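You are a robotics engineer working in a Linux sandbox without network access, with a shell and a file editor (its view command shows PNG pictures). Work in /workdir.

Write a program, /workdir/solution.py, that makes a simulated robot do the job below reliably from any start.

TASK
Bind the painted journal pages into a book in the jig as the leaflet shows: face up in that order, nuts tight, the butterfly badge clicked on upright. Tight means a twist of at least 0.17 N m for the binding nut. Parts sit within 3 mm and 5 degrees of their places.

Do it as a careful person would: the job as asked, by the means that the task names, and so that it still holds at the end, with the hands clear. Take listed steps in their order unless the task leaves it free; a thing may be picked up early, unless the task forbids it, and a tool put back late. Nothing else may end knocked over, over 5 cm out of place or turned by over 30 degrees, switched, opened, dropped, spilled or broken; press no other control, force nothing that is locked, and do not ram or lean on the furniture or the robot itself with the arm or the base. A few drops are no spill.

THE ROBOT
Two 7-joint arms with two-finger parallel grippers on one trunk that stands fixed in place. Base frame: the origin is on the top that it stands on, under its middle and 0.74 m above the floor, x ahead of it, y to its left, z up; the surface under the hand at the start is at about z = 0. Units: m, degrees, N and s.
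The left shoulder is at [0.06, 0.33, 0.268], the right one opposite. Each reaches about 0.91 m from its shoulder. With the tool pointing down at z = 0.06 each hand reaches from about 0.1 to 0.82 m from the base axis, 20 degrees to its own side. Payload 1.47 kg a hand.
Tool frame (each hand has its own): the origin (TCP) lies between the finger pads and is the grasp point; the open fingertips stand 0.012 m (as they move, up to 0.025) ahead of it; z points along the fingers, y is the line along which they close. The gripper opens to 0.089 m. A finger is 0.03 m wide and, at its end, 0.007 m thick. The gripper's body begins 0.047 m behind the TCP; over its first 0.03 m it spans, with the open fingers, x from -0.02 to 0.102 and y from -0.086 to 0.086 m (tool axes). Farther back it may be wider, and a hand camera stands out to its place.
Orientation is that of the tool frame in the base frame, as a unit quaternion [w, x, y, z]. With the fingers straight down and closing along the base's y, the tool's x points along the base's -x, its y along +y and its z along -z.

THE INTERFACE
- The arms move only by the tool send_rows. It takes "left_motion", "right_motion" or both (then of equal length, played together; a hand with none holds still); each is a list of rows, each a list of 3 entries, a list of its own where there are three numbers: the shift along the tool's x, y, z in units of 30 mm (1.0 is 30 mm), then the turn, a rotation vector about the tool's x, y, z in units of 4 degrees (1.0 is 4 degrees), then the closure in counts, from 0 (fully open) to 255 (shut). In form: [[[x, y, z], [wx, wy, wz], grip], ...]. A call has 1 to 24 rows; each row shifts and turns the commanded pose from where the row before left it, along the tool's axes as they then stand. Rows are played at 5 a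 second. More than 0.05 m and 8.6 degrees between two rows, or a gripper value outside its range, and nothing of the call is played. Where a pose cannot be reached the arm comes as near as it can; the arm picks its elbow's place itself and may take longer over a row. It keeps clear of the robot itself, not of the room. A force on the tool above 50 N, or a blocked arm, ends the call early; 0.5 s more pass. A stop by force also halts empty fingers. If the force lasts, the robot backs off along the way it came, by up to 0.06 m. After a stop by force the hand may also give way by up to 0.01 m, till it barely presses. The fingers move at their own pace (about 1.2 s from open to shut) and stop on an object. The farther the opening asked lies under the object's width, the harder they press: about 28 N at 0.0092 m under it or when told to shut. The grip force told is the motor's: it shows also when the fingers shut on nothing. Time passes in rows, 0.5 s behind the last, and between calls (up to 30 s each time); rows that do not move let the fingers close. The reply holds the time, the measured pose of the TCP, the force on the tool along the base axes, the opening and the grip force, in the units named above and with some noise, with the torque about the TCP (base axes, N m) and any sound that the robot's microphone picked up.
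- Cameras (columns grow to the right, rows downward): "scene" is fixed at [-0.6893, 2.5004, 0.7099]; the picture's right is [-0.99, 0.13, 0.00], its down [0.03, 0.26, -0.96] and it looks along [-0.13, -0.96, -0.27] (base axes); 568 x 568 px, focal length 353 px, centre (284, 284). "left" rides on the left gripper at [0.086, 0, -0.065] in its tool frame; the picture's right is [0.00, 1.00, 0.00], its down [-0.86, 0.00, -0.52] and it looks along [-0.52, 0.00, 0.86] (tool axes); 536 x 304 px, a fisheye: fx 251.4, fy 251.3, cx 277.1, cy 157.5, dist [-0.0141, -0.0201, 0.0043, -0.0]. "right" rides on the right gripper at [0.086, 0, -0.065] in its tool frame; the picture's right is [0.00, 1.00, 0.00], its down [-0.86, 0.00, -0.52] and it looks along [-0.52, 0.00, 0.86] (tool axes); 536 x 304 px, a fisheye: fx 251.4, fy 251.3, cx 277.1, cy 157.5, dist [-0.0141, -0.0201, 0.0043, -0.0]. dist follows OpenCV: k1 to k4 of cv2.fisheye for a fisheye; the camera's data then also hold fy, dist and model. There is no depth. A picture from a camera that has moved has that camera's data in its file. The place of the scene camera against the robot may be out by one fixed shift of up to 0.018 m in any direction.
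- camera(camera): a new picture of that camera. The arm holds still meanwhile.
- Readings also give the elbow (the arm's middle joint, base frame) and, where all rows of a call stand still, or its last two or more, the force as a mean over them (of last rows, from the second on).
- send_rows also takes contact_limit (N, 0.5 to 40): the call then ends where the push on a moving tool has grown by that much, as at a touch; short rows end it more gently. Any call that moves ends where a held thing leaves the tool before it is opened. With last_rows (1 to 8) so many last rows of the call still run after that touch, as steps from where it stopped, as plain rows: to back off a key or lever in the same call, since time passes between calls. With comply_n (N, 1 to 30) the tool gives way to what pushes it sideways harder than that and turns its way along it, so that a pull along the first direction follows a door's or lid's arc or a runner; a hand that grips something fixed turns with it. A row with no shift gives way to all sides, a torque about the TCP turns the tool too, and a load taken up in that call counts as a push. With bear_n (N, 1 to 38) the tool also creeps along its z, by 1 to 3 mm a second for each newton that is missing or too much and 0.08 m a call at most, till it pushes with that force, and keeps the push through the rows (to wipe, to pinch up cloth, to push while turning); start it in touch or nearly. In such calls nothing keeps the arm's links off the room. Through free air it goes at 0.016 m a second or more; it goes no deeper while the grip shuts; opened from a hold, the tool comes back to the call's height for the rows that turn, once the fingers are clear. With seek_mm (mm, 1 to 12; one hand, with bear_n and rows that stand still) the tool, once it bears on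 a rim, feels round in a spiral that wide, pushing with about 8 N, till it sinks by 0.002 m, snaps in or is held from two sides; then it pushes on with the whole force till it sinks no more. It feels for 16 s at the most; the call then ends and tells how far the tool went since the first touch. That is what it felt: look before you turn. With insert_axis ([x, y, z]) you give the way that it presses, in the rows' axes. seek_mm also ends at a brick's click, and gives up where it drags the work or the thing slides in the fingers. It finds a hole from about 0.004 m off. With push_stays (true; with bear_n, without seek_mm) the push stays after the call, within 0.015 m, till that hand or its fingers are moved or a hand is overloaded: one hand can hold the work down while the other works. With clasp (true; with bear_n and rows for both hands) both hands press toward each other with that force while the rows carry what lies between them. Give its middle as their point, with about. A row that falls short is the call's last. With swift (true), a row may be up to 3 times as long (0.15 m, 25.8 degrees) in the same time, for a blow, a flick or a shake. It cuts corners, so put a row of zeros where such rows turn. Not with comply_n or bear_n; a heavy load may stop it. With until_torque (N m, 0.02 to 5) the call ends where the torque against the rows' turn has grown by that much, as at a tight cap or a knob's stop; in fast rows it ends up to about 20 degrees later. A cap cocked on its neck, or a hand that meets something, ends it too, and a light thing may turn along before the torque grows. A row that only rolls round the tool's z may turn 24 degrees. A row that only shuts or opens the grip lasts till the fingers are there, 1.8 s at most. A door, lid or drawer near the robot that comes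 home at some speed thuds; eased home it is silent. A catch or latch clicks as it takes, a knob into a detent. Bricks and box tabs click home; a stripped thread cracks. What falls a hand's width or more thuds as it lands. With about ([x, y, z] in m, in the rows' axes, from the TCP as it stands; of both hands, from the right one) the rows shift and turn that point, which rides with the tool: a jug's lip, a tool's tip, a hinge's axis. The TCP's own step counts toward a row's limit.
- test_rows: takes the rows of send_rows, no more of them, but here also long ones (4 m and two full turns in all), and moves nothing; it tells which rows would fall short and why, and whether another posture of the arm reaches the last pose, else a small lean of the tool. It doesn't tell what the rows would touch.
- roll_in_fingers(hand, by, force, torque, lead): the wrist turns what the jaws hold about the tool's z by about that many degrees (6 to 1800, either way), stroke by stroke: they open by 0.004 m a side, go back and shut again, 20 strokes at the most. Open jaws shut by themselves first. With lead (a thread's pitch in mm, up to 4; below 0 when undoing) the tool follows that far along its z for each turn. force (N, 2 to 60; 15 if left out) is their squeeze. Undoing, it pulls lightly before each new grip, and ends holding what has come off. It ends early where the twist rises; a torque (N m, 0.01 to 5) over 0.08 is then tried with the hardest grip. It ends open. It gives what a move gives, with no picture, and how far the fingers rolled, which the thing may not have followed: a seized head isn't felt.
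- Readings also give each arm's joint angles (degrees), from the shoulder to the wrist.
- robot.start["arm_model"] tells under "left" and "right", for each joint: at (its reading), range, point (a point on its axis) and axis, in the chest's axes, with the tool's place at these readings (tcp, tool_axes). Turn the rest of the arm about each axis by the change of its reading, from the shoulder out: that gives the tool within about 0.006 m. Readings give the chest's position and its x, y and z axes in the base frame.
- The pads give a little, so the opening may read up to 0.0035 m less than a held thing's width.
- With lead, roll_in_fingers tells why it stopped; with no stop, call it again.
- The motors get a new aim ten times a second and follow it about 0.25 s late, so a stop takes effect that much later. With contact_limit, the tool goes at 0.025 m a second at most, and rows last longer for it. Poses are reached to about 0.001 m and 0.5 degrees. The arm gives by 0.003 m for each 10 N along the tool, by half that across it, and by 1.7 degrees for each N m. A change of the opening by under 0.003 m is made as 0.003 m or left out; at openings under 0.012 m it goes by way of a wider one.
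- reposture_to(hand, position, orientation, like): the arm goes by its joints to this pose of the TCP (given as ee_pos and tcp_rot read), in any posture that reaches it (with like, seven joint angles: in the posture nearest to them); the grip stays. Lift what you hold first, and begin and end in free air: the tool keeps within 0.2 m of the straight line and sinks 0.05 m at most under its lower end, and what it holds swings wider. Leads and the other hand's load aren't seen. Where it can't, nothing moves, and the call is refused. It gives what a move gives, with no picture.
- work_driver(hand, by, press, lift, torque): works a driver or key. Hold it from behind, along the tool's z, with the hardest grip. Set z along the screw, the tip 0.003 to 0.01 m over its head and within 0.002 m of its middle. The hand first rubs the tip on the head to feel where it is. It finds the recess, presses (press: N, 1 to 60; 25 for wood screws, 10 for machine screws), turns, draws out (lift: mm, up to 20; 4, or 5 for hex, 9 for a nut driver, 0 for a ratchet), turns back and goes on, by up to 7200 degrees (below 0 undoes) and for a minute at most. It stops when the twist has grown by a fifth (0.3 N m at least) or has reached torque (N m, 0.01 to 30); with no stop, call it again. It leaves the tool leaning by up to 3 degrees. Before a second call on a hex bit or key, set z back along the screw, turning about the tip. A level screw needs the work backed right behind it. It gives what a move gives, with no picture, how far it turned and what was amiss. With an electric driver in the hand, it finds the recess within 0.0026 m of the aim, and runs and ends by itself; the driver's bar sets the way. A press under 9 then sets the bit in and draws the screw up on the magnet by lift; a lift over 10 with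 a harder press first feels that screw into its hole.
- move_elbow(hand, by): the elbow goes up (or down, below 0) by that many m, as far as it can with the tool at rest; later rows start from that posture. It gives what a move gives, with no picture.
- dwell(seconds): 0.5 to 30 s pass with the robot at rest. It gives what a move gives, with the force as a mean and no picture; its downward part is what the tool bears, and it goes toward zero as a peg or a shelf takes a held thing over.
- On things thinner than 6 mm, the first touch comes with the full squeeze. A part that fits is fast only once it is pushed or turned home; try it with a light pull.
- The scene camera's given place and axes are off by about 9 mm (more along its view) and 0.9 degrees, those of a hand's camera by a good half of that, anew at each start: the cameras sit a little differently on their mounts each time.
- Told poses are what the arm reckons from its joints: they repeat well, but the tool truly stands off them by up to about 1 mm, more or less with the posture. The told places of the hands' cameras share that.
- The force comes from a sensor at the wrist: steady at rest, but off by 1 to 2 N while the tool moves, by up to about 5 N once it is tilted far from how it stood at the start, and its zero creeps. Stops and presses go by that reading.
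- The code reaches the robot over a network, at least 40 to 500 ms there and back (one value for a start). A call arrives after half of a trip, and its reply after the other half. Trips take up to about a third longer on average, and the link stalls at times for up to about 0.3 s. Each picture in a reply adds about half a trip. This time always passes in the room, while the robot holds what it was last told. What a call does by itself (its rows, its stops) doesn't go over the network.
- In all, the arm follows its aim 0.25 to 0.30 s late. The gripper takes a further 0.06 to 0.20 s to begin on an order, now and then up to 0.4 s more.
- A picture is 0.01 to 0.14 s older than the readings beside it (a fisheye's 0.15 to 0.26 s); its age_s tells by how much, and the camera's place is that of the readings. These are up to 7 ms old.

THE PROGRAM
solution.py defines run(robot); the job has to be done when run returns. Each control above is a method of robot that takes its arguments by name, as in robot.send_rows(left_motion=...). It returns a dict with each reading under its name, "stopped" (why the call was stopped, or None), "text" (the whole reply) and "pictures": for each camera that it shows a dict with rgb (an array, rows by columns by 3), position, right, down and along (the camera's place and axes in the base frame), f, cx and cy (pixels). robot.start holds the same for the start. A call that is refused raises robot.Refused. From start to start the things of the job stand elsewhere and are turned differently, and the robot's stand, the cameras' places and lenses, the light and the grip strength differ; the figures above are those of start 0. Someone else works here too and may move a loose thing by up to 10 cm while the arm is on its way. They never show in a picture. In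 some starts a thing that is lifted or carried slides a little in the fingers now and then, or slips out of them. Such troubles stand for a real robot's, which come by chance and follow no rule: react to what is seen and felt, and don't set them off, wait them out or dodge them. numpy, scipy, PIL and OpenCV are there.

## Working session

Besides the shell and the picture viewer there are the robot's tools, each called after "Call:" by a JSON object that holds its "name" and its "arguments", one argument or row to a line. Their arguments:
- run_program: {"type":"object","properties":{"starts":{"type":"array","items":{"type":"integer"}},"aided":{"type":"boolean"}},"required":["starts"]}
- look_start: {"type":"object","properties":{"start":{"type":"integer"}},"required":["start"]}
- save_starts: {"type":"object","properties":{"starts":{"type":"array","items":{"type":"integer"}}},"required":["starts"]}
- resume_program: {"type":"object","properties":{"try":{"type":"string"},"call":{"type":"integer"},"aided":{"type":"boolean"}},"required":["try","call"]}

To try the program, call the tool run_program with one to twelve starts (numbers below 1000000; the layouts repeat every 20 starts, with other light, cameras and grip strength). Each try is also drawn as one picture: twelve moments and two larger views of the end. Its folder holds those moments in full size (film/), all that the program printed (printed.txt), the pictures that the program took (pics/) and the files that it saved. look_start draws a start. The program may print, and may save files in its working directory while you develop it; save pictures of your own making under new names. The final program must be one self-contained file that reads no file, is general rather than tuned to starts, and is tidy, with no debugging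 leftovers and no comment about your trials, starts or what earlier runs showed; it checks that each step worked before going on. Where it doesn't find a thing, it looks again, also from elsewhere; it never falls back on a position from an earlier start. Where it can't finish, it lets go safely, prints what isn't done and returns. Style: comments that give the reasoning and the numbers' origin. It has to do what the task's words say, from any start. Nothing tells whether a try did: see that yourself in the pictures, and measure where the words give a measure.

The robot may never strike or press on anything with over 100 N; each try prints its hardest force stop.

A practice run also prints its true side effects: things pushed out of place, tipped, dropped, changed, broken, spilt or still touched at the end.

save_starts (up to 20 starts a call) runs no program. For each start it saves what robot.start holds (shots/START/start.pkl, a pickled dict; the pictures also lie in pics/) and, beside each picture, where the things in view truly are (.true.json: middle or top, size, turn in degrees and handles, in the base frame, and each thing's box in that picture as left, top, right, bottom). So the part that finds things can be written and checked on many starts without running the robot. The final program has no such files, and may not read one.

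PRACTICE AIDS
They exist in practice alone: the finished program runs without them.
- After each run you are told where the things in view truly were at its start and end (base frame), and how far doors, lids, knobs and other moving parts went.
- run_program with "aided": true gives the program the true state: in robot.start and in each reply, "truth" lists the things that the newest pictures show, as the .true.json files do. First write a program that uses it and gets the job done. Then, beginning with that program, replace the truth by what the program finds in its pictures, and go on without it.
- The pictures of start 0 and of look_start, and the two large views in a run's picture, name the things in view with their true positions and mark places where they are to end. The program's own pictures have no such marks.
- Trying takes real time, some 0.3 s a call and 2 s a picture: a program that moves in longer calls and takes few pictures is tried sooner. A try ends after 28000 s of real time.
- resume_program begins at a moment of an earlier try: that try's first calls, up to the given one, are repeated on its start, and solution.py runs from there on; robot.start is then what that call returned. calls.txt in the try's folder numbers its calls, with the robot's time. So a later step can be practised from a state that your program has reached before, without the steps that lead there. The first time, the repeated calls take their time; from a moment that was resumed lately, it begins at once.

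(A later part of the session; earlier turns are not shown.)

```bash
cd /workdir && cat src/e_bench.py; cat dev_tail.py
```

```text
# ---------------------------------------------------------------------------------------------
# What stands on the table
# ---------------------------------------------------------------------------------------------
@dataclass(eq=False)
class Part:
    name: str
    frame: Frame
    score: float = 0.0

    def solid(self):
        if self.name in SHEETS:
            (half, height), radius = SHEETS[self.name], 0.0
            half = (half, half)
        else:
            width, height = SMALL_PARTS[self.name]
            half, radius = (STRIP_HALF, 0.0) if self.name == STRIP else ((0, 0), width / 2)
        return Solid(self.frame.point([0, 0, -height / 2]), (*half, height / 2), self.frame.R, radius)


class Bench:
    """Where the things were last seen, and the room that they take up."""

    def __init__(self):
        self.jig = None      # its middle, turned with the board
        self.rests = []      # the blocks under the sheets and the strip
        self.loose = []      # parts that lie about
        self.bound = []      # parts that are in the book

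    def board(self):
        return upright(self.jig.point(-JIG_ON_BOARD), BOARD_HALF, 0, BOARD_TOP, self.jig.R)

    def grounds(self):
        """What a part may lie on."""
        table = upright((0.3, 0), (1, 1), -0.1, 0)
        jig = upright(self.jig.p, (JIG_HALF, JIG_HALF), 0, FENCE_TOP, self.jig.R)
        return [table, self.board(), jig, *self.rests, *[part.solid() for part in self.bound if part.name in SHEETS]]

    def surroundings(self):
        """The leaflet leans back by 27 degrees just behind the board; pictures and a rag lie off its ends."""
        lean = self.jig.R @ turn(Y, 27)
        foot = at_height(self.jig.point([0.205, 0]), 0)
        return [Solid(foot + lean @ [0.1, 0, 0.15], (0.1, 0.25, 0.16), lean),
                upright(self.jig.point([0.41, 0]), (0.2, 0.7), 0, 0.02, self.jig.R),
                upright(self.jig.point([0.15, 0.64]), (0.25, 0.2), 0, 0.045, self.jig.R)]

    def solids(self, without=None):
        wall = upright((0.82, 0), (0.1, 1), 0, 1)
        if self.jig is None:   # nothing is found yet: the parts are all low, the leaflet stands at the back
            return [wall, upright((0.3, 0), (1, 1), -0.1, 0), upright((0.3, 0), (0.18, 0.6), 0, POST_TOP),
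                    Solid(np.array([0.6, 0, 0.09]), (0.1, 0.4, 0.16), turn(Y, 27))]
        posts = [upright(self.jig.point([x, HOLE_ACROSS]), (0, 0), 0, POST_TOP, radius=0.004)
                 for x in (-HOLE_ALONG, HOLE_ALONG)]
        parts = [part.solid() for part in self.loose + self.bound if part is not without]
        return [wall, *self.grounds(), *self.surroundings(), *posts, *parts]

    def ground_under(self, p):
        return max(solid.centre[2] + solid.half[2] for solid in self.grounds()
                   if solid.distance(at_height(p, solid.centre[2])) <= 0)

    def book_top(self):
        return max(part.frame.p[2] for part in self.bound if part.name in SHEETS)

    def note_rests(self, part):
        """The blocks are hidden under the part that they carry, so their place is taken from it."""
        frame = part.frame
        if part.name in SHEETS:
            self.rests.append(upright(frame.p, (REST_HALF, REST_HALF), 0, REST_TOP, frame.R))
        elif part.name == STRIP:
            self.rests += [upright(frame.point([x, 0]), (0.005, 0.016), 0, STRIP_REST_TOP, frame.R) for x in (-0.043, 0.043)]

    def explains(self, view, p):
        """Whether what the view shows at p is a painted sheet or one of the things around the board."""
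        camera = view.camera().p
        for part in self.loose:
            if part.name in SHEETS:
                near, far = part.frame.local(camera), part.frame.local(p)
                crossing = near + (far - near) * near[2] / (near[2] - far[2])
                if np.abs(crossing[:2]).max() < SHEETS[part.name][0] + 0.003:
                    return True
        return any(solid.distance(at_height(p, 0.01)) < 0 for solid in self.surroundings())

    def detect(self, view, name, centre, reach):
        """Parts of that name that the view shows within reach of centre, the likeliest first."""
        reach, found = np.broadcast_to(reach, 2), []
        if name in SHEETS:
            half, thick = SHEETS[name]
            plane = level(centre, REST_TOP + thick, self.jig.yaw)
            found = [item for item in find_rectangles(view, plane, np.full(2, half), reach, np.arange(-20, 21, 2.5), 0.002, 0.6)
                     if sheet_name(view, item[1]) == name]
        elif name == STRIP:
            for ground in (STRIP_REST_TOP, BOARD_TOP, self.book_top()):
                found += find_strips(view, level(centre, ground + STRIP_THICK), reach, np.arange(-90, 90, 3), 0.002)
        else:
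            finder, height = find_nuts if name == NUT else find_badges, SMALL_PARTS[name][1]
            for ground in (0, BOARD_TOP, REST_TOP, self.book_top()):
                found += [(score, frame) for score, frame in finder(view, level(centre, ground + height), reach)
                          if any(abs(self.ground_under(frame.point(aside)) - ground) < 0.007
                                 for aside in circle(0.012, count=4).points)]
        if name not in SHEETS:
            found = [item for item in found if not self.explains(view, item[1].p)]
        return [Part(name, frame, score) for score, frame in strongest(found, 0.02)]

    def note(self, parts):
        """Add parts that are not known yet, whether as loose or as bound."""
        for part in sorted(parts, key=lambda part: -part.score):
            same = [other for other in self.loose + self.bound if other.name == part.name]
            apart = 0.02 if part.name == NUT else np.inf
            if all(np.linalg.norm((other.frame.p - part.frame.p)[:2]) > apart for other in same):
                self.loose.append(part)

    def free_places(self):
        """Spots of the bare board with room for a hand, the roomiest near the jig first."""
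        grid = self.jig.point(np.array(list(product(np.arange(-0.06, 0.17, 0.02), np.arange(-0.3, 0.31, 0.02)))))
        room = clearance(grid[:, None] * [1, 1, 0] + 0.018 * Z, 0, self.solids()[3:])
        order = np.argsort(0.2 * np.linalg.norm(grid - self.jig.p, axis=1) - np.minimum(room, 0.06))
        return [at_height(grid[i], BOARD_TOP) for i in order if room[i] > 0.04]


# ---------------------------------------------------------------------------------------------
# Ways to take the parts
# ---------------------------------------------------------------------------------------------
class SheetWay(NamedTuple):
    """The poses by which the hand takes a sheet off its rest, and the grip that comes of it."""
    above: Pose
    before: Pose
    under: Pose
    arc: list
    lifted: Pose
    grip: Frame


# A sheet must not be squeezed edge to edge, and its rest is too low for a level hand. So one finger
# goes under the fore edge from above and tips the sheet up on its rest, until the jaws can shut on
# its faces. Each entry holds: dip of the hand going in, dip when shutting, tip of the sheet
# (degrees), the opening, and how far the finger goes under the edge. Steeper ones need less room.
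SCOOPS = [(35, 22, 16, 0.025, 0.016), (41, 23, 16, 0.026, 0.015), (47, 25, 17, 0.028, 0.014), (51, 28, 18, 0.028, 0.013)]
CARRY_DIP = 10   # a sheet is carried spine down by this much, which keeps the knuckle off the board


def sheet_way(part, scoop, along, yaw, side):
    """along: where on the fore edge; yaw: turn of the hand in the sheet's plane; side: of its camera."""
    (half, thick), sheet = SHEETS[part.name], part.frame
    steep, dip, tip, opening, depth = scoop
    axes, ahead = turn(Z, yaw) @ np.array([-side * X, side * Z, Y]).T, tip_reach(opening) - depth

    def finger_under(edge, dip):
        R = sheet.R @ turn(X, -dip)
        return Pose(edge + R @ [0, -ahead, opening / 2], R @ axes, opening)

    edge, lever = sheet.point([along, -half, -thick]), half + REST_HALF
    under = finger_under(edge - 0.002 * Z, steep)
    before = under.shifted(-0.035 * under.R[:, 2])
    # The sheet creeps 3 mm away as it tips, so the finger goes after it.
    arc = [finger_under(edge + sheet.R @ (lever * (Y - turn(X, -tip * s) @ Y) + 0.003 * s * Y), steep + (dip - steep) * s)
           for s in (1 / 3, 2 / 3, 1)]
    grip = Frame(np.array([-along, ahead + half, thick / 2]) @ axes, axes.T)
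    return SheetWay(before.shifted(0.05 * Z), before, under, arc, arc[-1].shifted(0.06 * Z).opened(0), grip)


def sheet_over(place, grip, z):
    """The tool pose that holds a sheet over a place, dipped for carrying, with its holes at height z."""
    R = place.R @ turn(X, -CARRY_DIP)
    return grip.tool_for(Frame(at_height(place.point([0, HOLE_ACROSS]), z) - R @ [0, HOLE_ACROSS, 0], R))


def letting_go(tool, sheet, half, floor):
    """Open a little, so that the spine drops; dip the lower finger toward the floor; draw it out."""
    opened = tool.opened(0.012)
    across = sheet.local(tool.p)[0]
    dipped = opened.turned(turn(sheet.R[:, 0], -14), sheet.point([across, -half, -0.007]))
    tips = dipped.p[2] + finger_points(dipped.opening)[:, :8] @ dipped.R[2]
    dipped = dipped.shifted(-min(0.008, tips.min() - floor - 0.003) * Z)
    return opened, dipped, dipped.shifted(-0.025 * turn(Z, sheet.yaw) @ Y)


def grasp_from_above(part, yaw, lean=0, aside=0.0):
    """The open hand round a small part, or None if the pads would not cover its middle.

    lean tips the hand about its closing line; aside takes the part off the middle of the pads.
    """
    width, height = SMALL_PARTS[part.name]
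    R = turn(Z, yaw) @ turn(Y, lean) @ DOWN
    # The tips' lower corner ends a little above the part's underside.
    tips = part.frame.p + aside * turn(Z, yaw) @ X + (min(0.002, height / 4) - height + 0.015 * abs(R[2, 0])) * Z
    middle = (part.frame.p - height / 2 * Z - tips) @ R
    if part.name != STRIP and (abs(middle[0]) > 0.0115 or middle[2] > -0.001):
        return None
    return Pose(tips - tip_reach(width) * R[:, 2], R, width + 0.016)


# ---- development logging (not part of the final program)
import pickle as _pickle, builtins as _builtins, sys as _sys, time as _time
np.set_printoptions(precision=4, suppress=True, linewidth=200)
_LOG = open('log.txt', 'w'); _STATE = dict(t=0, n=0, truth=[]); _PICS = []
def _log(*a): _builtins.print('%4d %6.1f' % (_STATE['n'], _STATE['t']), *a, file=_LOG, flush=True)
def print(*a): _builtins.print('[%d]' % _STATE['t'], *a); _log('PRINT', *a)
def _caller():
    f = _sys._getframe(2); names = []
    while f:
        if isinstance(f.f_locals.get('self'), Binder) and f.f_code.co_name not in ('attempt',) and f.f_code.co_name[0] != '_': names.append(f.f_code.co_name)
        f = f.f_back
    return '<'.join(names[:2])
def _tr(t): return '%s %s y%s t%s z%s' % (t['name'][:6], t['centre'], t['yaw'], t['tilt'], t['foot_top_z'])
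class _Proxy:
    def __init__(s, robot): s._r = robot; s.start = robot.start; s.Refused = robot.Refused; s.readings = dict(robot.start)
    def __getattr__(s, name):
        def call(**kw):
            _STATE['n'] += 1
            try: r = getattr(s._r, name)(**kw)
            except s.Refused as e: _log(_caller(), name, 'REFUSED', str(e)[:160]); raise
            s.readings.update(r); _STATE['t'] = r.get('time', _STATE['t'])
            if 'truth' in r: _STATE['truth'] = [t for t in r['truth'] if 'yaw' in t]
            h = kw.get('hand') or kw.get('camera') or ('left' if 'left_motion' in kw else 'right')
            extra = [l for l in r['text'].split('\n') if l and not l.startswith(('left_', 'right_', 'time', 'chest', 'left joints', 'right joints', 'truth'))]
            R = s.readings
            if name == 'test_rows': _log(_caller(), name, r['text'][:200].replace('\n', ' ')) if 'fall short' in r['text'] else 0
            elif name == 'camera':
                _PICS.append(dict(n=_STATE['n'], who=_caller(), hand=h, pic=r['pictures'][h], truth=_STATE['truth'], readings={k: R[k] for k in R if k.startswith(('left', 'right'))},
                                  lens={a.hand: a.lens.offset.copy() for a in (_STATE['b'].left, _STATE['b'].right)}))
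                _log(_caller(), 'camera', h, '#%d' % (len(_PICS) - 1))
            elif name != 'dwell':
                _log(_caller(), name[:6], h[0], {k: v for k, v in kw.items() if k in ('contact_limit', 'bear_n', 'seek_mm')} or '', R[h + '_ee_pos'], 'w', R[h + '_grip_width'], 'F', R[h + '_force'],
                     np.round(R[h + '_joint angles']).astype(int).tolist() if name[0] == 'r' else '', extra or '')
            return r
        return call
_fit = fit
def fit(views, outline, frame, spread, *a, **k):
    r = _fit(views, outline, frame, spread, *a, **k); F = r[0]
    near = [t for t in _STATE['truth'] if np.linalg.norm(np.array(t['centre'][:2]) - F.p[:2]) < .012 and 'board' not in t['name']]
    near = sorted(near, key=lambda t: abs(t['centre'][2] - F.p[2] + .003))[:1]
    _log('    fit', _caller(), F.p, 'y%.1f tilt%.1f sh%.2f' % (F.yaw, np.degrees(np.arccos(min(1, F.R[2, 2]))), r[1]), '| TRUE' * len(near), *map(_tr, near))
    return r
_init = Binder.__init__
def _init2(self, robot): _STATE['b'] = self; _init(self, robot)
Binder.__init__ = _init2
_run = run
def run(robot):
    try: _run(_Proxy(robot))
    finally:
        b = _STATE['b']
        _pickle.dump(dict(pics=_PICS, start={k: v for k, v in robot.start.items() if k != 'pictures'}, jig=b.bench.jig and tuple(b.bench.jig),
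                          book={a.hand: f and tuple(f) for a, f in b.book.items()}), open('data.pkl', 'wb'))
```

```bash
cd /workdir && sed -n 1,330p src/f_job.py
```

```text
# ---------------------------------------------------------------------------------------------
# The job
# ---------------------------------------------------------------------------------------------
TRIES = 8
CARRY_HEIGHT = 0.105   # of the TCP with a small part: its underside then passes 2 cm over the posts
TIGHT = 0.24           # N m; the task asks for 0.17, and the pads slip on a nut at about 0.35


class Binder:
    def __init__(self, robot):
        self.bench, self.readings = Bench(), dict(robot.start, clicked=False)
        self.left, self.right = (Arm(robot, hand, self.readings, self.bench.solids) for hand in ("left", "right"))
        self.left.other, self.right.other = self.right, self.left
        self.book = {}        # for each arm, where its own camera and joints put the book
        self.lookout = None   # the left hand's pose and posture over the spine, and the book seen from there
        self.held = None      # the arm that holds a part, the part, and the grip
        self.way = None       # how the last sheet was taken
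        self.surveys = 0
        self.failures = 0     # of the present step

    # Finding things
    def take_survey(self):
        """Pictures of the whole board and of the table by the robot; each time from other stations."""
        shift, swing = [((0, 0), 0), ((-0.04, 0.06), 25), ((0.02, -0.06), -25)][self.surveys % 3]
        self.surveys += 1
        views = {}
        for arm, side in ((self.left, 1), (self.right, -1)):
            arm.other.park()
            views[arm] = []
            for x, y, yaw in ((0.34, 0.13, 0), (0.34, 0.36, 0), (0.19, 0.12, 180), (0.24, 0.45, 180)):
                place = np.array([x + shift[0], side * (y + shift[1]), 0.24])
                poses = [Pose(place, turn(Z, yaw + swing + off) @ turn(Y, 8) @ DOWN) for off in (0, -20, 20, -40, 40)]
                if arm.begin([[pose] for pose in poses], [0, 0.3, 0.3, 0.6, 0.6]) is not None:
                    views[arm].append(arm.picture())
        return views

    def note_survey(self, views, names):
        """Sheets come first, as their paintings could be taken for the small parts."""
        self.bench.loose = [part for part in self.bench.loose if part.name not in names]
        for name in sorted(names, key=lambda name: name not in SHEETS):
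            self.bench.note([part for view in views[self.left] + views[self.right]
                             for part in self.bench.detect(view, name, view.camera().p, (0.22, 0.3))])

    def calibrate_over(self, arm, near, survey):
        """Roll the wrist over the jig to calibrate the camera, and find the posts with it."""
        arm.other.park()
        arm.lens.offset, centre = np.zeros(6), at_height(near.p, 0.15)
        if arm.begin([[Pose(centre, turn(Z, first + step * k) @ DOWN) for k in range(4)]
                      for first in range(0, 360, 30) for step in (90,)]) is None:
            raise Trouble(f"the {arm.hand} hand cannot be rolled over the jig")
        views = [arm.picture()]
        for _ in range(3):
            arm.play(arm.aim.toward(arm.aim.turned(turn(Z, 90), centre), 4))
            views.append(arm.picture())
        cover = calibrate(views, near, survey)
        if cover is None or fit_posts(views, cover) is None:
            raise Trouble(f"the {arm.hand} camera does not make out the back cover and its posts")
        self.book[arm] = cover

    def find_everything(self):
        views = self.take_survey()
        all_views = views[self.left] + views[self.right]
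        near = find_back_cover(all_views)
        if near is None:
            raise Trouble("the jig with the back cover is not to be seen")
        for arm in (self.right, self.left):
            self.calibrate_over(arm, near, views[arm])
        book = self.book[self.left]
        # The board's long edges tell its turn better than the small cover does.
        board = fit(all_views, rectangle(BOARD_HALF, BOARD_TOP), level(book.point(-JIG_ON_BOARD), BOARD_TOP, book.yaw),
                    flat_spread(0.002, 1), reaches=(5, 4, 4))[0]
        self.bench.jig = level(book.p, REST_TOP, board.yaw)
        self.bench.bound = [Part("back cover", level(book.p, REST_TOP + SHEETS["back cover"][1], book.yaw))]
        self.note_survey(views, [*list(SHEETS)[1:], *SMALL_PARTS])
        self.bench.rests = []
        for part in self.bench.loose:
            self.bench.note_rests(part)
        self.choose_lookout()

    def choose_lookout(self):
        """Put the left camera over the spine line, where it sees both posts and a sheet above them."""
        book = self.book[self.left]
        camera = at_height(book.point([0, HOLE_ACROSS]), 0.175)
        turns = [book.R @ turn(Z, yaw) @ turn(X, -lean) @ turn(Z, 90) @ DOWN for yaw in (0, -15, 15) for lean in (22, 12)]
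        poses = [Pose(camera - R @ CAMERA_ON_TOOL, R, FULL_OPENING) for R in turns]
        index = self.left.begin([[pose] for pose in poses], 0.1 * np.arange(len(poses)))
        if index is None:
            raise Trouble("the left camera cannot be brought over the posts")
        # The posts stand in the back cover, whose long edges give their place better than they do.
        cover, share, _ = fit([self.left.picture()], outline_of("back cover"), book, flat_spread(0.003, 1))
        if share < 0.5:
            raise Trouble("the left camera does not make out the back cover")
        self.lookout = poses[index], self.left.joints(), cover

    def go_to_lookout(self):
        """Always in the same posture, so that the arm's own errors are the same as well."""
        if not self.left.travel(*self.lookout[:2]):
            raise Trouble("the left camera cannot be brought over the posts")
        self.left.set_opening(FULL_OPENING)

    def known(self, name):
        """The likeliest loose part of that name; with none in mind, the whole table is searched anew."""
        for search in (False, True):
            if search:
                self.note_survey(self.take_survey(), [name])
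            parts = [part for part in self.bench.loose if part.name == name]
            if parts:
                return max(parts, key=lambda part: part.score)
        raise Trouble(f"no {name} is to be seen")

    def examine(self, arm, part):
        """Look at a part from right above, and note its exact place. It may have been moved by 10 cm."""
        bench = self.bench
        arm.other.park()
        for _ in range(3):
            aimed = part.frame.p
            view = arm.look_at(aimed, 0.2 if part.name in SHEETS else 0.16)
            taken = [other.frame.p for other in bench.bound if other.name == part.name]
            seen = [other for other in bench.detect(view, part.name, aimed, 0.12)
                    if all(np.linalg.norm((other.frame.p - p)[:2]) > 0.015 for p in taken)]
            if not seen:
                bench.loose.remove(part)
                raise Trouble(f"the {part.name} is not where it was last seen")
            part.frame = max(seen, key=lambda other: other.score - 5 * np.linalg.norm(other.frame.p - aimed)).frame
            if np.linalg.norm((part.frame.p - aimed)[:2]) < 0.03:
                break
        if part.name in (NUT, BADGE):
            part.frame = level(part.frame.p, bench.ground_under(part.frame.p) + SMALL_PARTS[part.name][1])
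        part.frame = fit([view], outline_of(part.name), part.frame, flat_spread(0.003, 2))[0]
        if part.name == BADGE:
            part.frame = butterfly_heading(view, part.frame)
        # A nut may have lain hidden, or have been moved to where the fingers are to go.
        bench.loose = [other for other in bench.loose if other is part or other.name != part.name
                       or np.linalg.norm((other.frame.p - part.frame.p)[:2]) > 0.02]
        bench.note(bench.detect(view, NUT, aimed, 0.12))

    def check_still_there(self, arm, part):
        """A last look from just above the part: someone may have moved it while the arm was on its way."""
        view = arm.picture()
        if part.name in SHEETS:
            frame, share, _ = fit([view], outline_of(part.name), part.frame, flat_spread(0.003, 1), reaches=(5, 3, 2))
            there = share > 0.2 and np.linalg.norm(frame.p - part.frame.p) < 0.004
        else:
            there = any(np.linalg.norm((other.frame.p - part.frame.p)[:2]) < 0.008
                        for other in self.bench.detect(view, part.name, part.frame.p, 0.012))
        if not there:
            raise Trouble(f"the {part.name} no longer shows where it was")

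    def variety(self, count):
        """Costs that make each new attempt at a step prefer other ways than the last one did."""
        return np.random.default_rng(self.failures).uniform(0, 0.15 * min(self.failures, 3), count)

    def check_hold(self):
        arm, part, _ = self.held
        width = SHEETS[part.name][1] + 0.001 if part.name in SHEETS else SMALL_PARTS[part.name][0]
        if not arm.holds(width, min(0.0035, 0.7 * width)):
            raise Trouble(f"the {arm.hand} hand does not hold the {part.name}")

    # Sheets
    def sheet_ways(self, part):
        """The ways to take a sheet and lay it on the posts that keep the hand clear, with their costs."""
        book, solids = self.book[self.right], self.bench.solids(without=part)
        half, ways = SHEETS[part.name][0], []
        for (rank, scoop), along, yaw, side in product(enumerate(SCOOPS), (0, -0.025, 0.025, -0.047, 0.047),
                                                       (0, -15, 15, -30, 30), (1, -1)):
            way = sheet_way(part, scoop, along, yaw, side)
            low = sheet_over(book, way.grip, 0.048)
            release = letting_go(low, way.grip.carried_by(low), half, self.bench.book_top())
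            poses = [way.above, way.before, *way.before.toward(way.under, 3), *way.arc, low, *release]
            gap = hand_clearance(poses, solids).min()
            if gap > 0.0015:
                path = [way.above, way.under, way.arc[-1], way.lifted, self.waiting_pose(way.grip), low, release[-1]]
                ways.append((0.12 * rank + 5 * abs(along) + abs(yaw) / 60 - 60 * min(gap, 0.004), way, path))
        return sorted(ways, key=lambda item: item[0])[:60]

    def waiting_pose(self, grip):
        """Where a sheet waits for the left camera: above all parts, and clear of the posts' view."""
        book = self.book[self.right]
        return sheet_over(book, grip, 0.11).shifted(book.R @ [0.03, -0.05, 0])

    def take_sheet(self, part):
        arm, name = self.right, part.name
        self.examine(arm, part)
        ways = self.sheet_ways(part)
        index = arm.begin([path for _, _, path in ways], [cost for cost, _, _ in ways] + self.variety(len(ways)))
        if index is None:
            raise Trouble(f"there is no way to get a finger under the {name}")
        way = self.way = ways[index][1]
        self.check_still_there(arm, part)
        arm.move(way.above, way.before)
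        if not arm.feel(way.under, step=0.005):
            arm.move(way.before)
            raise Trouble(f"the finger met something on its way under the {name}")
        arm.play(way.arc)   # in three quick rows: tipped slowly, the sheet hops forward on its rest
        arm.set_opening(0)
        self.held = arm, part, way.grip
        self.check_hold()
        arm.move(way.lifted, step=0.02)

    def return_sheet(self):
        """Lay the held sheet back on its rest, the way it was taken."""
        arm, way = self.right, self.way
        arm.move(self.waiting_pose(way.grip), way.lifted, way.arc[-1].opened(0), step=0.02)
        self.held = None
        arm.set_opening(way.under.opening)
        arm.move(*way.arc[::-1], way.under, way.before, way.above, step=0.005)

    def see_held_sheet(self, search):
        """Correct the grip by what the left camera shows of the sheet."""
        arm, part, grip = self.held
        view, tool = self.left.picture(), arm.measured()
        guess, outline = grip.carried_by(tool), outline_of(part.name)
        starts = [guess]
        if search:
            found = find_rectangles(view, guess, np.full(2, SHEETS[part.name][0]), np.full(2, 0.02), np.arange(-12, 13, 1.5), 0.001, 0.2)
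            starts += [frame for _, frame in found[:3]]
        spread = np.array([0.003, 0.003, 0.003, 0.02, 0.02, 0.03])
        frame, share, _ = max((fit([view], outline, start, spread, reaches=(6, 3, 2, 1.5)) for start in starts), key=lambda r: r[1])
        if share < 0.4:
            raise Trouble(f"the left camera does not make out the {part.name} in the hand")
        self.held = arm, part, frame.in_hand(tool)
        return frame

    def thread_sheet(self):
        """Bring the held sheet's holes over the posts and lower it onto them, all by sight.

        The sheet gives in the pinch, so the wrist cannot feel whether the posts have gone in.
        """
        arm, part, grip = self.held
        book = self.lookout[2]
        arm.move(self.waiting_pose(grip))
        self.check_hold()
        part.frame = grip.carried_by(arm.aim)   # the left arm is to keep clear of it
        self.go_to_lookout()
        if self.failures % 2:   # a miss may have shifted the back cover, which has 1 mm of play in the jig
            book = fit_posts([self.left.picture()], book) or book
        arm.move(sheet_over(book, grip, POST_TOP + 0.018))
        self.see_held_sheet(search=True)
        holes = np.array([[-HOLE_ALONG, HOLE_ACROSS], [HOLE_ALONG, HOLE_ACROSS]])
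        for _ in range(6):
            arm.settle(sheet_over(book, self.held[2], POST_TOP + 0.007))
            miss = self.see_held_sheet(search=False).point(holes) - book.point(holes)
            if np.linalg.norm(miss[:, :2], axis=1).max() < 0.0007:   # the holes have 1 mm to spare
                break
        else:
            raise Trouble(f"the holes of the {part.name} do not come to rest over the posts")
        grip, over = self.held[2], arm.aim
        arm.feel(over.shifted(-0.011 * Z), step=0.002)
        if self.see_held_sheet(search=False).point(holes)[:, 2].max() > POST_TOP - 0.001:
            self.held = arm, part, grip
            arm.move(over.shifted(0.01 * Z))
            raise Trouble(f"the {part.name} did not go onto the posts")
        arm.feel(over.shifted(-0.019 * Z), step=0.002)

    def release_sheet(self):
        arm, part, grip = self.held
        part.frame = grip.carried_by(arm.aim)
        opened, dipped, back = letting_go(arm.aim, part.frame, SHEETS[part.name][0], self.bench.book_top())
        self.held = None
        arm.set_opening(opened.opening)
        arm.feel(dipped, step=0.002)
        arm.feel(back, step=0.005)
        arm.move(arm.aim.shifted(turn(Z, part.frame.yaw) @ [0, -0.015, 0.08]))

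    def sheet_lies_at(self, name, place):
        self.go_to_lookout()
        view = self.left.picture()
        frame, share, _ = fit([view], outline_of(name), place, np.array([0.002, 0.002, 0.003, 0.03, 0.03, 0.02]))
        return share > 0.4 and np.linalg.norm(frame.p - place.p) < 0.003 and sheet_name(view, frame) == name

    def bind_sheet(self, name):
        book = self.lookout[2]
        place = level(book.p, self.bench.book_top() + SHEETS[name][1], book.yaw)
        part = self.held[1] if self.held else self.known(name)
        if self.held or np.linalg.norm((part.frame.p - place.p)[:2]) > 0.02:
            if not self.held:
                self.take_sheet(part)
            self.thread_sheet()
            self.release_sheet()
        if not self.sheet_lies_at(name, place):
            self.press(place.point([0, HOLE_ACROSS - 0.005]), 4)   # it may have jammed on the posts
            self.right.park()
            if not self.sheet_lies_at(name, place):
                self.bench.loose.remove(part)
                raise Trouble(f"the {name} does not lie flat on the posts")
        self.add_to_book(part, place)

    def press(self, spot, force, complaint=None):
        """Press straight down on a spot with the right hand's shut fingertips; returns the height felt.

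        With a complaint, it is a failure if that is over 2 mm above the spot.
        """
        arm = self.right
        self.left.park()
        touches = [Pose(spot + tip_reach(0) * Z, turn(Z, yaw) @ DOWN) for yaw in range(0, 360, 45)]
        index = arm.begin([[touch.shifted(0.04 * Z), touch] for touch in touches])
        if index is None:
            raise Trouble("the right hand cannot be brought over the book")
        arm.move(touches[index].shifted(0.012 * Z))
        arm.set_opening(0)
        arm.play([arm.aim] * 18, bear_n=force)
        height = arm.measured().p[2] - tip_reach(0)
        arm.move(touches[index].shifted(0.04 * Z), step=0.015)
        if complaint and height > spot[2] + 0.002:
            raise Trouble(complaint)
        return height

    def add_to_book(self, part, place):
        self.bench.loose = [other for other in self.bench.loose if other is not part]
        self.bench.bound.append(Part(part.name, place))

    # Small parts
    def small_ways(self, part, places, awkward):
        """Paths (over the part, at it, lifted, over a place, at it) that keep the hand clear, with costs.

        With awkward, the hand may also lean and take the part off its middle.
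        """
        solids, ways = self.bench.solids(without=part), []
        width, height = SMALL_PARTS[part.name]
        walls = [solid for solid in solids if solid.distance(part.frame.p - height * Z) > 0.001]
        yaws, leans, asides = np.arange(0, 360, 30) + self.bench.jig.yaw, (0,), [(0,)]
        if awkward:
            leans, asides = range(-50, 51, 10), [np.arange(-0.016, 0.017, 0.002)]
        if part.name == STRIP:   # where it is taken along its length matters to the arm, not to the hand
            yaws, asides = np.array([0, 180]) + part.frame.yaw, [(0,), (-0.02,), (0.02,)] + [(-0.045,), (0.045,)] * awkward
        elif self.may_lean(part):   # the jaws then have to close nearly along the board's edge
            yaws = np.array([0, -15, 15, 180, 165, 195]) + self.bench.jig.yaw
        for yaw, lean, choices in product(yaws, leans, asides):
```

```bash
cd /workdir && sed -n 330,620p src/f_job.py; cat rdev.py pdev.py
```

```text
        for yaw, lean, choices in product(yaws, leans, asides):
            grasps = []
            for aside in choices:
                grasp = grasp_from_above(part, yaw, lean, aside)
                if grasp is None:
                    continue
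                poses = [grasp.shifted(0.012 * k * Z) for k in range(4)] + [grasp.opened(width)]
                if hand_clearance(poses, solids).min() > 0.0008:
                    gap = min(hand_clearance(poses, walls).min(), 0.008)
                    grasps.append((abs(lean) / 60 + 15 * abs(aside) - 50 * gap, grasp))
            if not grasps:
                continue
            cost, grasp = min(grasps, key=lambda item: item[0])
            ends = [part.frame.in_hand(grasp).tool_for(place) for place in places]
            gaps = hand_clearance([end.opened(grasp.opening) for end in ends], solids)
            swings = [np.linalg.norm(rotation_vector(grasp.R.T @ end.R)) for end in ends]
            for i in [i for i in np.argsort(swings) if gaps[i] > 0.0008][:3]:
                ways.append((cost + 0.05 * swings[i], [grasp.shifted(0.036 * Z), grasp, grasp.raised_to(CARRY_HEIGHT).opened(0),
                                                       ends[i].raised_to(CARRY_HEIGHT), ends[i]]))
        return ways

    def may_lean(self, part):
        """A nut up to about 13 mm off the board can lie aslant on its edge."""
        return part.name == NUT and 0 < self.bench.board().distance(at_height(part.frame.p, BOARD_TOP / 2)) < 0.018

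    def approach(self, arm, part, places, awkward):
        """Bring the open hand over a small part; returns the path to go on by, or None if there is none."""
        arm.other.park()
        if not arm.postures([path for _, path in self.small_ways(part, places, awkward)]):
            return None
        self.examine(arm, part)
        ways = self.small_ways(part, places, awkward) if awkward or not self.may_lean(part) else []
        index = arm.begin([path for _, path in ways], [cost for cost, _ in ways] + self.variety(len(ways)))
        return None if index is None else ways[index][1]

    def carry(self, arm, part, path):
        """Take a small part from above and bring it over the end of the path; returns its place there."""
        above, grasp, lifted, over, end = path
        self.check_still_there(arm, part)
        arm.move(above, grasp.shifted(0.015 * Z))
        if not arm.feel(grasp) and np.linalg.norm(arm.aim.p - grasp.p) > (0.008 if self.may_lean(part) else 0.003):
            raise Trouble(f"the fingers met something on their way down to the {part.name}")
        arm.set_opening(0)
        self.held = arm, part, part.frame.in_hand(arm.aim)
        self.check_hold()
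        arm.move(lifted, step=0.015)
        arm.move(over, step=0.025)
        self.check_hold()
        return self.held[2].carried_by(end)

    def see_held_part(self):
        """Correct the grip by what the hand's own camera shows: a part may slide or turn between the pads."""
        arm, part, grip = self.held
        view, tool, outline = arm.picture(), arm.measured(), outline_of(part.name)
        self.check_hold()
        centred = Frame(grip.p * [1, 0, 1], grip.R)   # the jaws centre it along their closing line
        starts = [Frame(centred.p + [dx, 0, dz], centred.R).carried_by(tool) for dx, dz in product((0, -0.003, 0.003), repeat=2)]
        spread = np.array([0.003, 0.003, 0.002, 0.03, 0.03, 0.02])
        frame, share, _ = max((fit([view], outline, start, spread, reaches=(5, 3, 2)) for start in starts), key=lambda r: r[1])
        if share < 0.3:
            raise Trouble(f"the {arm.hand} camera does not make out the {part.name} in the hand")
        if part.name == BADGE:
            frame = butterfly_heading(view, frame)
        self.held = arm, part, frame.in_hand(tool)
        return view

    def let_go(self):
        """Open round the held small part, which stands on something, and rise from it."""
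        arm, part, grip = self.held
        part.frame, self.held = grip.carried_by(arm.aim), None
        arm.set_opening(SMALL_PARTS[part.name][0] + 0.012)
        arm.move(arm.aim.shifted(0.04 * Z), step=0.015)

    def set_down(self, place):
        arm, _, grip = self.held
        low = grip.tool_for(place)
        arm.move(low.raised_to(max(arm.aim.p[2], CARRY_HEIGHT)), low.shifted(0.012 * Z))
        arm.feel(low.shifted(-0.003 * Z), step=0.002)
        self.let_go()

    def spare_places(self, name):
        return [level(p, p[2] + SMALL_PARTS[name][1], yaw) for p in self.bench.free_places()[:1] for yaw in range(0, 360, 90)]

    def bring_into_the_open(self, part):
        """Set a part that no plumb hand can take to the book down on the open board."""
        for arm in (self.right, self.left):
            path = self.approach(arm, part, self.spare_places(part.name), awkward=True)
            if path:
                return self.set_down(self.carry(arm, part, path))
        self.bench.loose.remove(part)   # it may have been a mistake; if not, the next search finds it again
        raise Trouble(f"neither hand can take the {part.name} where it lies")

    def fetch(self, name, local, top, yaws):
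        """Bring a small part over its place in the book; returns the arm and that place."""
        part = self.known(name)
        for again in (False, True):
            if again:
                self.bring_into_the_open(part)
            for arm in (self.right, self.left):
                places = [self.in_book(arm, local, top, yaw) for yaw in yaws]
                path = None if self.may_lean(part) else self.approach(arm, part, places, awkward=False)
                if path:
                    return arm, self.carry(arm, part, path)
        raise Trouble(f"the {name} cannot be taken to the book")

    def in_book(self, arm, local, top, yaw=0):
        book = self.book[arm]
        return level(book.point(local), top, book.yaw + yaw)

    def seen_in_book(self, name, local, top):
        """The part of that name if a look from above shows it at that place in the book; else None."""
        self.left.park()
        place, reach = self.in_book(self.right, local, top), np.full(2, 0.008)
        view = self.right.look_at(place.p, 0.17 if name == STRIP else 0.14)
        # The posts fill the holes now, so the strip is told by its brown and a nut by its rim alone.
        if name == STRIP:
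            found = [(score, frame) for score, frame in find_rectangles(view, place, STRIP_HALF, reach, (-3, 0, 3), 0.001)
                     if redness(view, frame, (0, 0)) > redness(view, frame, (0.01, -0.03)) + 0.1]
        else:
            found = find_discs(view, place, NUT_RADIUS, reach, 0.6) if name == NUT else find_badges(view, place, reach)
        if not found:
            return None
        frame = fit([view], outline_of(name), max(found, key=lambda item: item[0])[1], flat_spread(0.002, 1))[0]
        if np.linalg.norm(frame.p - place.p) > 0.003:
            return None
        self.bench.loose = [part for part in self.bench.loose
                            if part.name != name or np.linalg.norm((part.frame.p - place.p)[:2]) > 0.02]
        return butterfly_heading(view, frame) if name == BADGE else frame

    def put_in_book(self, name, local, top, put):
        """Have a small part lie at its place, by calling put unless a former attempt has left it there."""
        frame = self.seen_in_book(name, local, top) if self.failures else None
        if frame is None:
            put(local, top)
            frame = self.seen_in_book(name, local, top)
        if frame is None:
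            raise Trouble(f"the {name} does not sit at its place in the book")
        return frame

    def put_strip(self, local, top):
        arm, place = self.fetch(STRIP, local, top, (0, 180))
        hover = POST_TOP + STRIP_THICK + 0.004
        # From beside the posts one picture shows both them and the strip, so the camera's errors cancel.
        arm.move(self.held[2].tool_for(level(place.p - 0.03 * self.book[arm].R[:, 1], hover, place.yaw)))
        posts = fit_posts([self.see_held_part()], self.book[arm]) or self.book[arm]
        yaw = posts.yaw + 180 * round((place.yaw - posts.yaw) / 180)
        arm.settle(self.held[2].tool_for(level(posts.point(local), hover, yaw)))
        low = arm.aim.shifted((top + 0.001 - hover) * Z)
        if not arm.feel(low, step=0.0015) and arm.aim.p[2] > low.p[2] + 0.003:
            arm.play([arm.aim] * 3, bear_n=5, seek_mm=3)
        if arm.measured().p[2] > low.p[2] + 0.004:
            raise Trouble("the spine strip did not go onto the posts")
        self.let_go()

    def bind_strip(self):
        top = self.bench.book_top() + STRIP_THICK
        strip = self.put_in_book(STRIP, [0, HOLE_ACROSS], top, self.put_strip)
        self.press(strip.p, 5, f"the {STRIP} does not lie flat")
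        self.bench.bound.append(Part(STRIP, strip))

    def put_round(self, name, yaws, local, top):
        """Set a nut on its post or the badge on its stud, which it sinks onto by 3 or 4 mm."""
        arm, place = self.fetch(name, local, top, yaws)
        arm.move(self.held[2].tool_for(place).shifted(0.012 * Z))
        self.see_held_part()
        seen = self.held[2].carried_by(arm.aim)
        over = arm.aim.turned(turn(Z, wrap(place.yaw - seen.yaw) if name == BADGE else 0), seen.p)
        arm.settle(over.shifted(place.p + 0.007 * Z - seen.p))
        arm.play([arm.aim] * 3, bear_n=6, seek_mm=4)
        self.check_hold()
        self.let_go()

    def grasp_in_book(self, part, swings):
        """Put the right hand's open fingers round a part in the book, with room to turn it by those angles."""
        arm = self.right
        grasps = [grasp_from_above(part, yaw) for yaw in range(0, 360, 45)]
        paths = [[grasp.shifted(0.04 * Z), grasp, *[grasp.turned(turn(Z, swing), grasp.p) for swing in swings]] for grasp in grasps]
        index = arm.begin(paths)
        if index is None:
            raise Trouble(f"the right hand cannot be brought over the {part.name}")
        arm.move(paths[index][0], grasps[index].shifted(0.015 * Z))
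        if not arm.feel(grasps[index]):
            raise Trouble(f"the fingers met something on their way down to the {part.name}")

    def bind_nut(self, post):
        arm, home = self.right, self.bench.book_top() + STRIP_THICK + NUT_HEIGHT
        nut = self.put_in_book(NUT, post, home + THREAD_TRAVEL, partial(self.put_round, NUT, range(0, 360, 90)))
        # A former attempt may have run the nut part of the way down.
        top = self.press(nut.p, 3) if self.failures else nut.p[2]
        self.grasp_in_book(Part(NUT, self.in_book(arm, post, top)), (75, -75))
        for _ in range(5):   # a call makes nearly three turns
            reply = arm.call("roll_in_fingers", hand=arm.hand, by=1800, force=15, torque=TIGHT, lead=1000 * THREAD_PITCH)
            arm.aim = arm.measured()
            if reply["stopped"]:
                break
        arm.move(arm.aim.shifted(0.04 * Z), step=0.015)
        if "rose to the torque" not in (reply["stopped"] or ""):
            raise Trouble(f"the nut did not get tight: {reply['stopped']}")
        self.press(self.in_book(arm, post, home).p, 3, "the nut is not down on the strip")
        self.bench.bound.append(Part(NUT, self.in_book(arm, post, home)))

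    def bind_badge(self):
        arm, home = self.right, self.bench.book_top() + BADGE_HEIGHT
        badge = self.put_in_book(BADGE, STUD, home, partial(self.put_round, BADGE, (0,)))
        # Pushed by the jaws, the badge would slide between them before it clicks at about 18 N.
        self.press(badge.p, 25)
        if not self.readings["clicked"]:
            raise Trouble("the badge did not click")
        for _ in range(3):
            badge = self.seen_in_book(BADGE, STUD, home)
            if badge is None:
                raise Trouble("the badge is not on its stud")
            askew = wrap(self.book[arm].yaw - badge.yaw)
            if abs(askew) < 2.5:
                return
            self.grasp_in_book(Part(BADGE, badge), (askew,))
            arm.set_opening(0)
            self.held = arm, Part(BADGE, badge), badge.in_hand(arm.aim)
            arm.move(arm.aim.turned(turn(Z, askew), arm.aim.p))
            self.let_go()
        raise Trouble("the badge is not upright")

    # Running the steps
    def make_safe(self):
        """After a mishap: take stock of what the hands hold, and bring them up into free air."""
        if self.held:
            arm, part, grip = self.held
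            try:
                self.check_hold()
            except Trouble:
                self.held = None
                below = grip.carried_by(arm.measured())
                part.frame = level(below.p, part.frame.p[2], below.yaw)
        for arm in (self.left, self.right):
            if arm.aim.p[2] < CARRY_HEIGHT - 0.005:
                arm.play(arm.line([arm.aim.raised_to(CARRY_HEIGHT)], 0.015))
        if self.held and self.held[1].name not in SHEETS:
            arm, part, grip = self.held
            now = grip.carried_by(arm.aim)
            self.set_down(level(self.bench.free_places()[0], BOARD_TOP + SMALL_PARTS[part.name][1], now.yaw))

    def attempt(self, step):
        for self.failures in range(TRIES):
            try:
                if self.failures:
                    self.make_safe()
                step()
                return True
            except Trouble as trouble:
                print(f"  {trouble}")
        return False

    def steps(self):
        yield "find the jig and the parts", self.find_everything
        for name in list(SHEETS)[1:]:
            yield f"lay the {name} on the posts", partial(self.bind_sheet, name)
        yield "lay the spine strip on the posts", self.bind_strip
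        yield "tighten the far nut", partial(self.bind_nut, [HOLE_ALONG, HOLE_ACROSS])
        yield "tighten the near nut", partial(self.bind_nut, [-HOLE_ALONG, HOLE_ACROSS])
        yield "click the badge on", self.bind_badge


def run(robot):
    binder = Binder(robot)
    steps = list(binder.steps())
    while steps and binder.attempt(steps[0][1]):
        print(f"done: {steps.pop(0)[0]}")
    if steps:
        print("NOT done: " + "; ".join(text for text, _ in steps))
    try:
        binder.make_safe()
        if binder.held:
            binder.return_sheet()
        binder.right.park()
        binder.left.park()
    except Trouble as trouble:
        print(trouble)
import pickle,glob,sys,types,json,time
exec(''.join(open(f).read() for f in sorted(glob.glob('/workdir/src/*.py'))))
np.set_printoptions(precision=4,suppress=True,linewidth=190)
exec(open('/workdir/vdev.py').read().split("def sid(f)")[1].split('\n',1)[1].replace('def cal(','def _cal('))
class Run:
    def __init__(s,run,start):
        s.D=pickle.load(open(f'/workdir/runs/{run:03d}_start{start}/data.pkl','rb')); s.pics=s.D['pics']
        s.b=Binder(types.SimpleNamespace(start=s.D['start'])); s.arms=dict(left=s.b.left,right=s.b.right)
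        if s.D['jig']: s.b.bench.jig=Frame(*s.D['jig']); s.b.book={s.arms[h]:Frame(*f) for h,f in s.D['book'].items() if f}; s.b.bench.bound=[Part('back cover',level(s.D['jig'][0],.032))]
    def view(s,k):
        e=s.pics[k]; s.b.left.readings.update(e['readings'])
        for h,a in s.arms.items(): a.lens.offset=(e if e['lens'][h].any() else s.pics[-1])['lens'][h]
        v=View(e['pic'],s.arms[e['hand']]); v.tool=s.arms[e['hand']].measured(); v.truth=e['truth']; v.who=e['who']; return v
def tr(v,name): return [t for t in v.truth if name in t['name']]
def edges_img(v,outline,F,reach=2,sc=2.5):
    local,target,across,w,free=find_edges(v,outline,F,v.lens.offset,reach); px=v.project(F.point(local))
    big=cv2.resize(np.clip(v.rgb*(.6+.4*v.free[...,None]),0,255).astype(np.uint8),None,fx=sc,fy=sc,interpolation=cv2.INTER_CUBIC)
    for p,t,ww,f in zip(px,target,w,free):
        if not f: continue
        q=lambda p:tuple(int(round(x)) for x in (p+.5)*sc-.5)
        cv2.circle(big,q(p),1,(0,255,0),-1)
        if ww>.3: cv2.line(big,q(p),q(p+(t-p)*6),(0,0,255),1)
    return big
import pickle,glob,sys,types,json,time
exec(''.join(open(f).read() for f in sorted(glob.glob('/workdir/src/*.py'))))
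np.set_printoptions(precision=3,suppress=True,linewidth=190)
class Fake:
    class Refused(Exception): pass
    def __init__(s,n): s.start=pickle.load(open(f'/workdir/shots/{n}/start.pkl','rb'))
    def reposture_to(s,hand,position,orientation,like): return {hand+'_ee_pos':position,hand+'_tcp_rot':orientation,hand+'_joint angles':like,'stopped':None}
    def test_rows(s,**k): return {"text":""}
    def send_rows(s,**k): return {"stopped":None}
def setup(n):
    b=Binder(Fake(n)); T={}
    for c in ['scene','left','right']:
        for t in json.load(open(f'/workdir/shots/{n}/pics/000_{c}.true.json'))['things']: T[(t['name'],tuple(t['centre']))]=t
    T=list(T.values()); J=np.array([t for t in T if t['name']=='binding board'][0]['centre'])-[.045,0,0]
    B=b.bench; B.jig=level(J,REST_TOP); B.bound=[Part('back cover',level(J,.032))]; b.book={a:level(J,POST_TOP) for a in (b.left,b.right)}
    for t in T:
        nm=[k for k in list(SHEETS)[1:]+[STRIP,NUT,BADGE] if k.split()[0] in t['name']]
        if nm:
            nm=nm[0]; z=REST_TOP+SHEETS[nm][1] if nm in SHEETS else .024 if nm==STRIP else (.011 if t['foot_top_z'][0]<.005 else .02)
            p=Part(nm,level(t['centre'],z,t['yaw']+90)); B.loose.append(p); B.note_rests(p)
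    b.left.park(); b.right.park()
    return b
```

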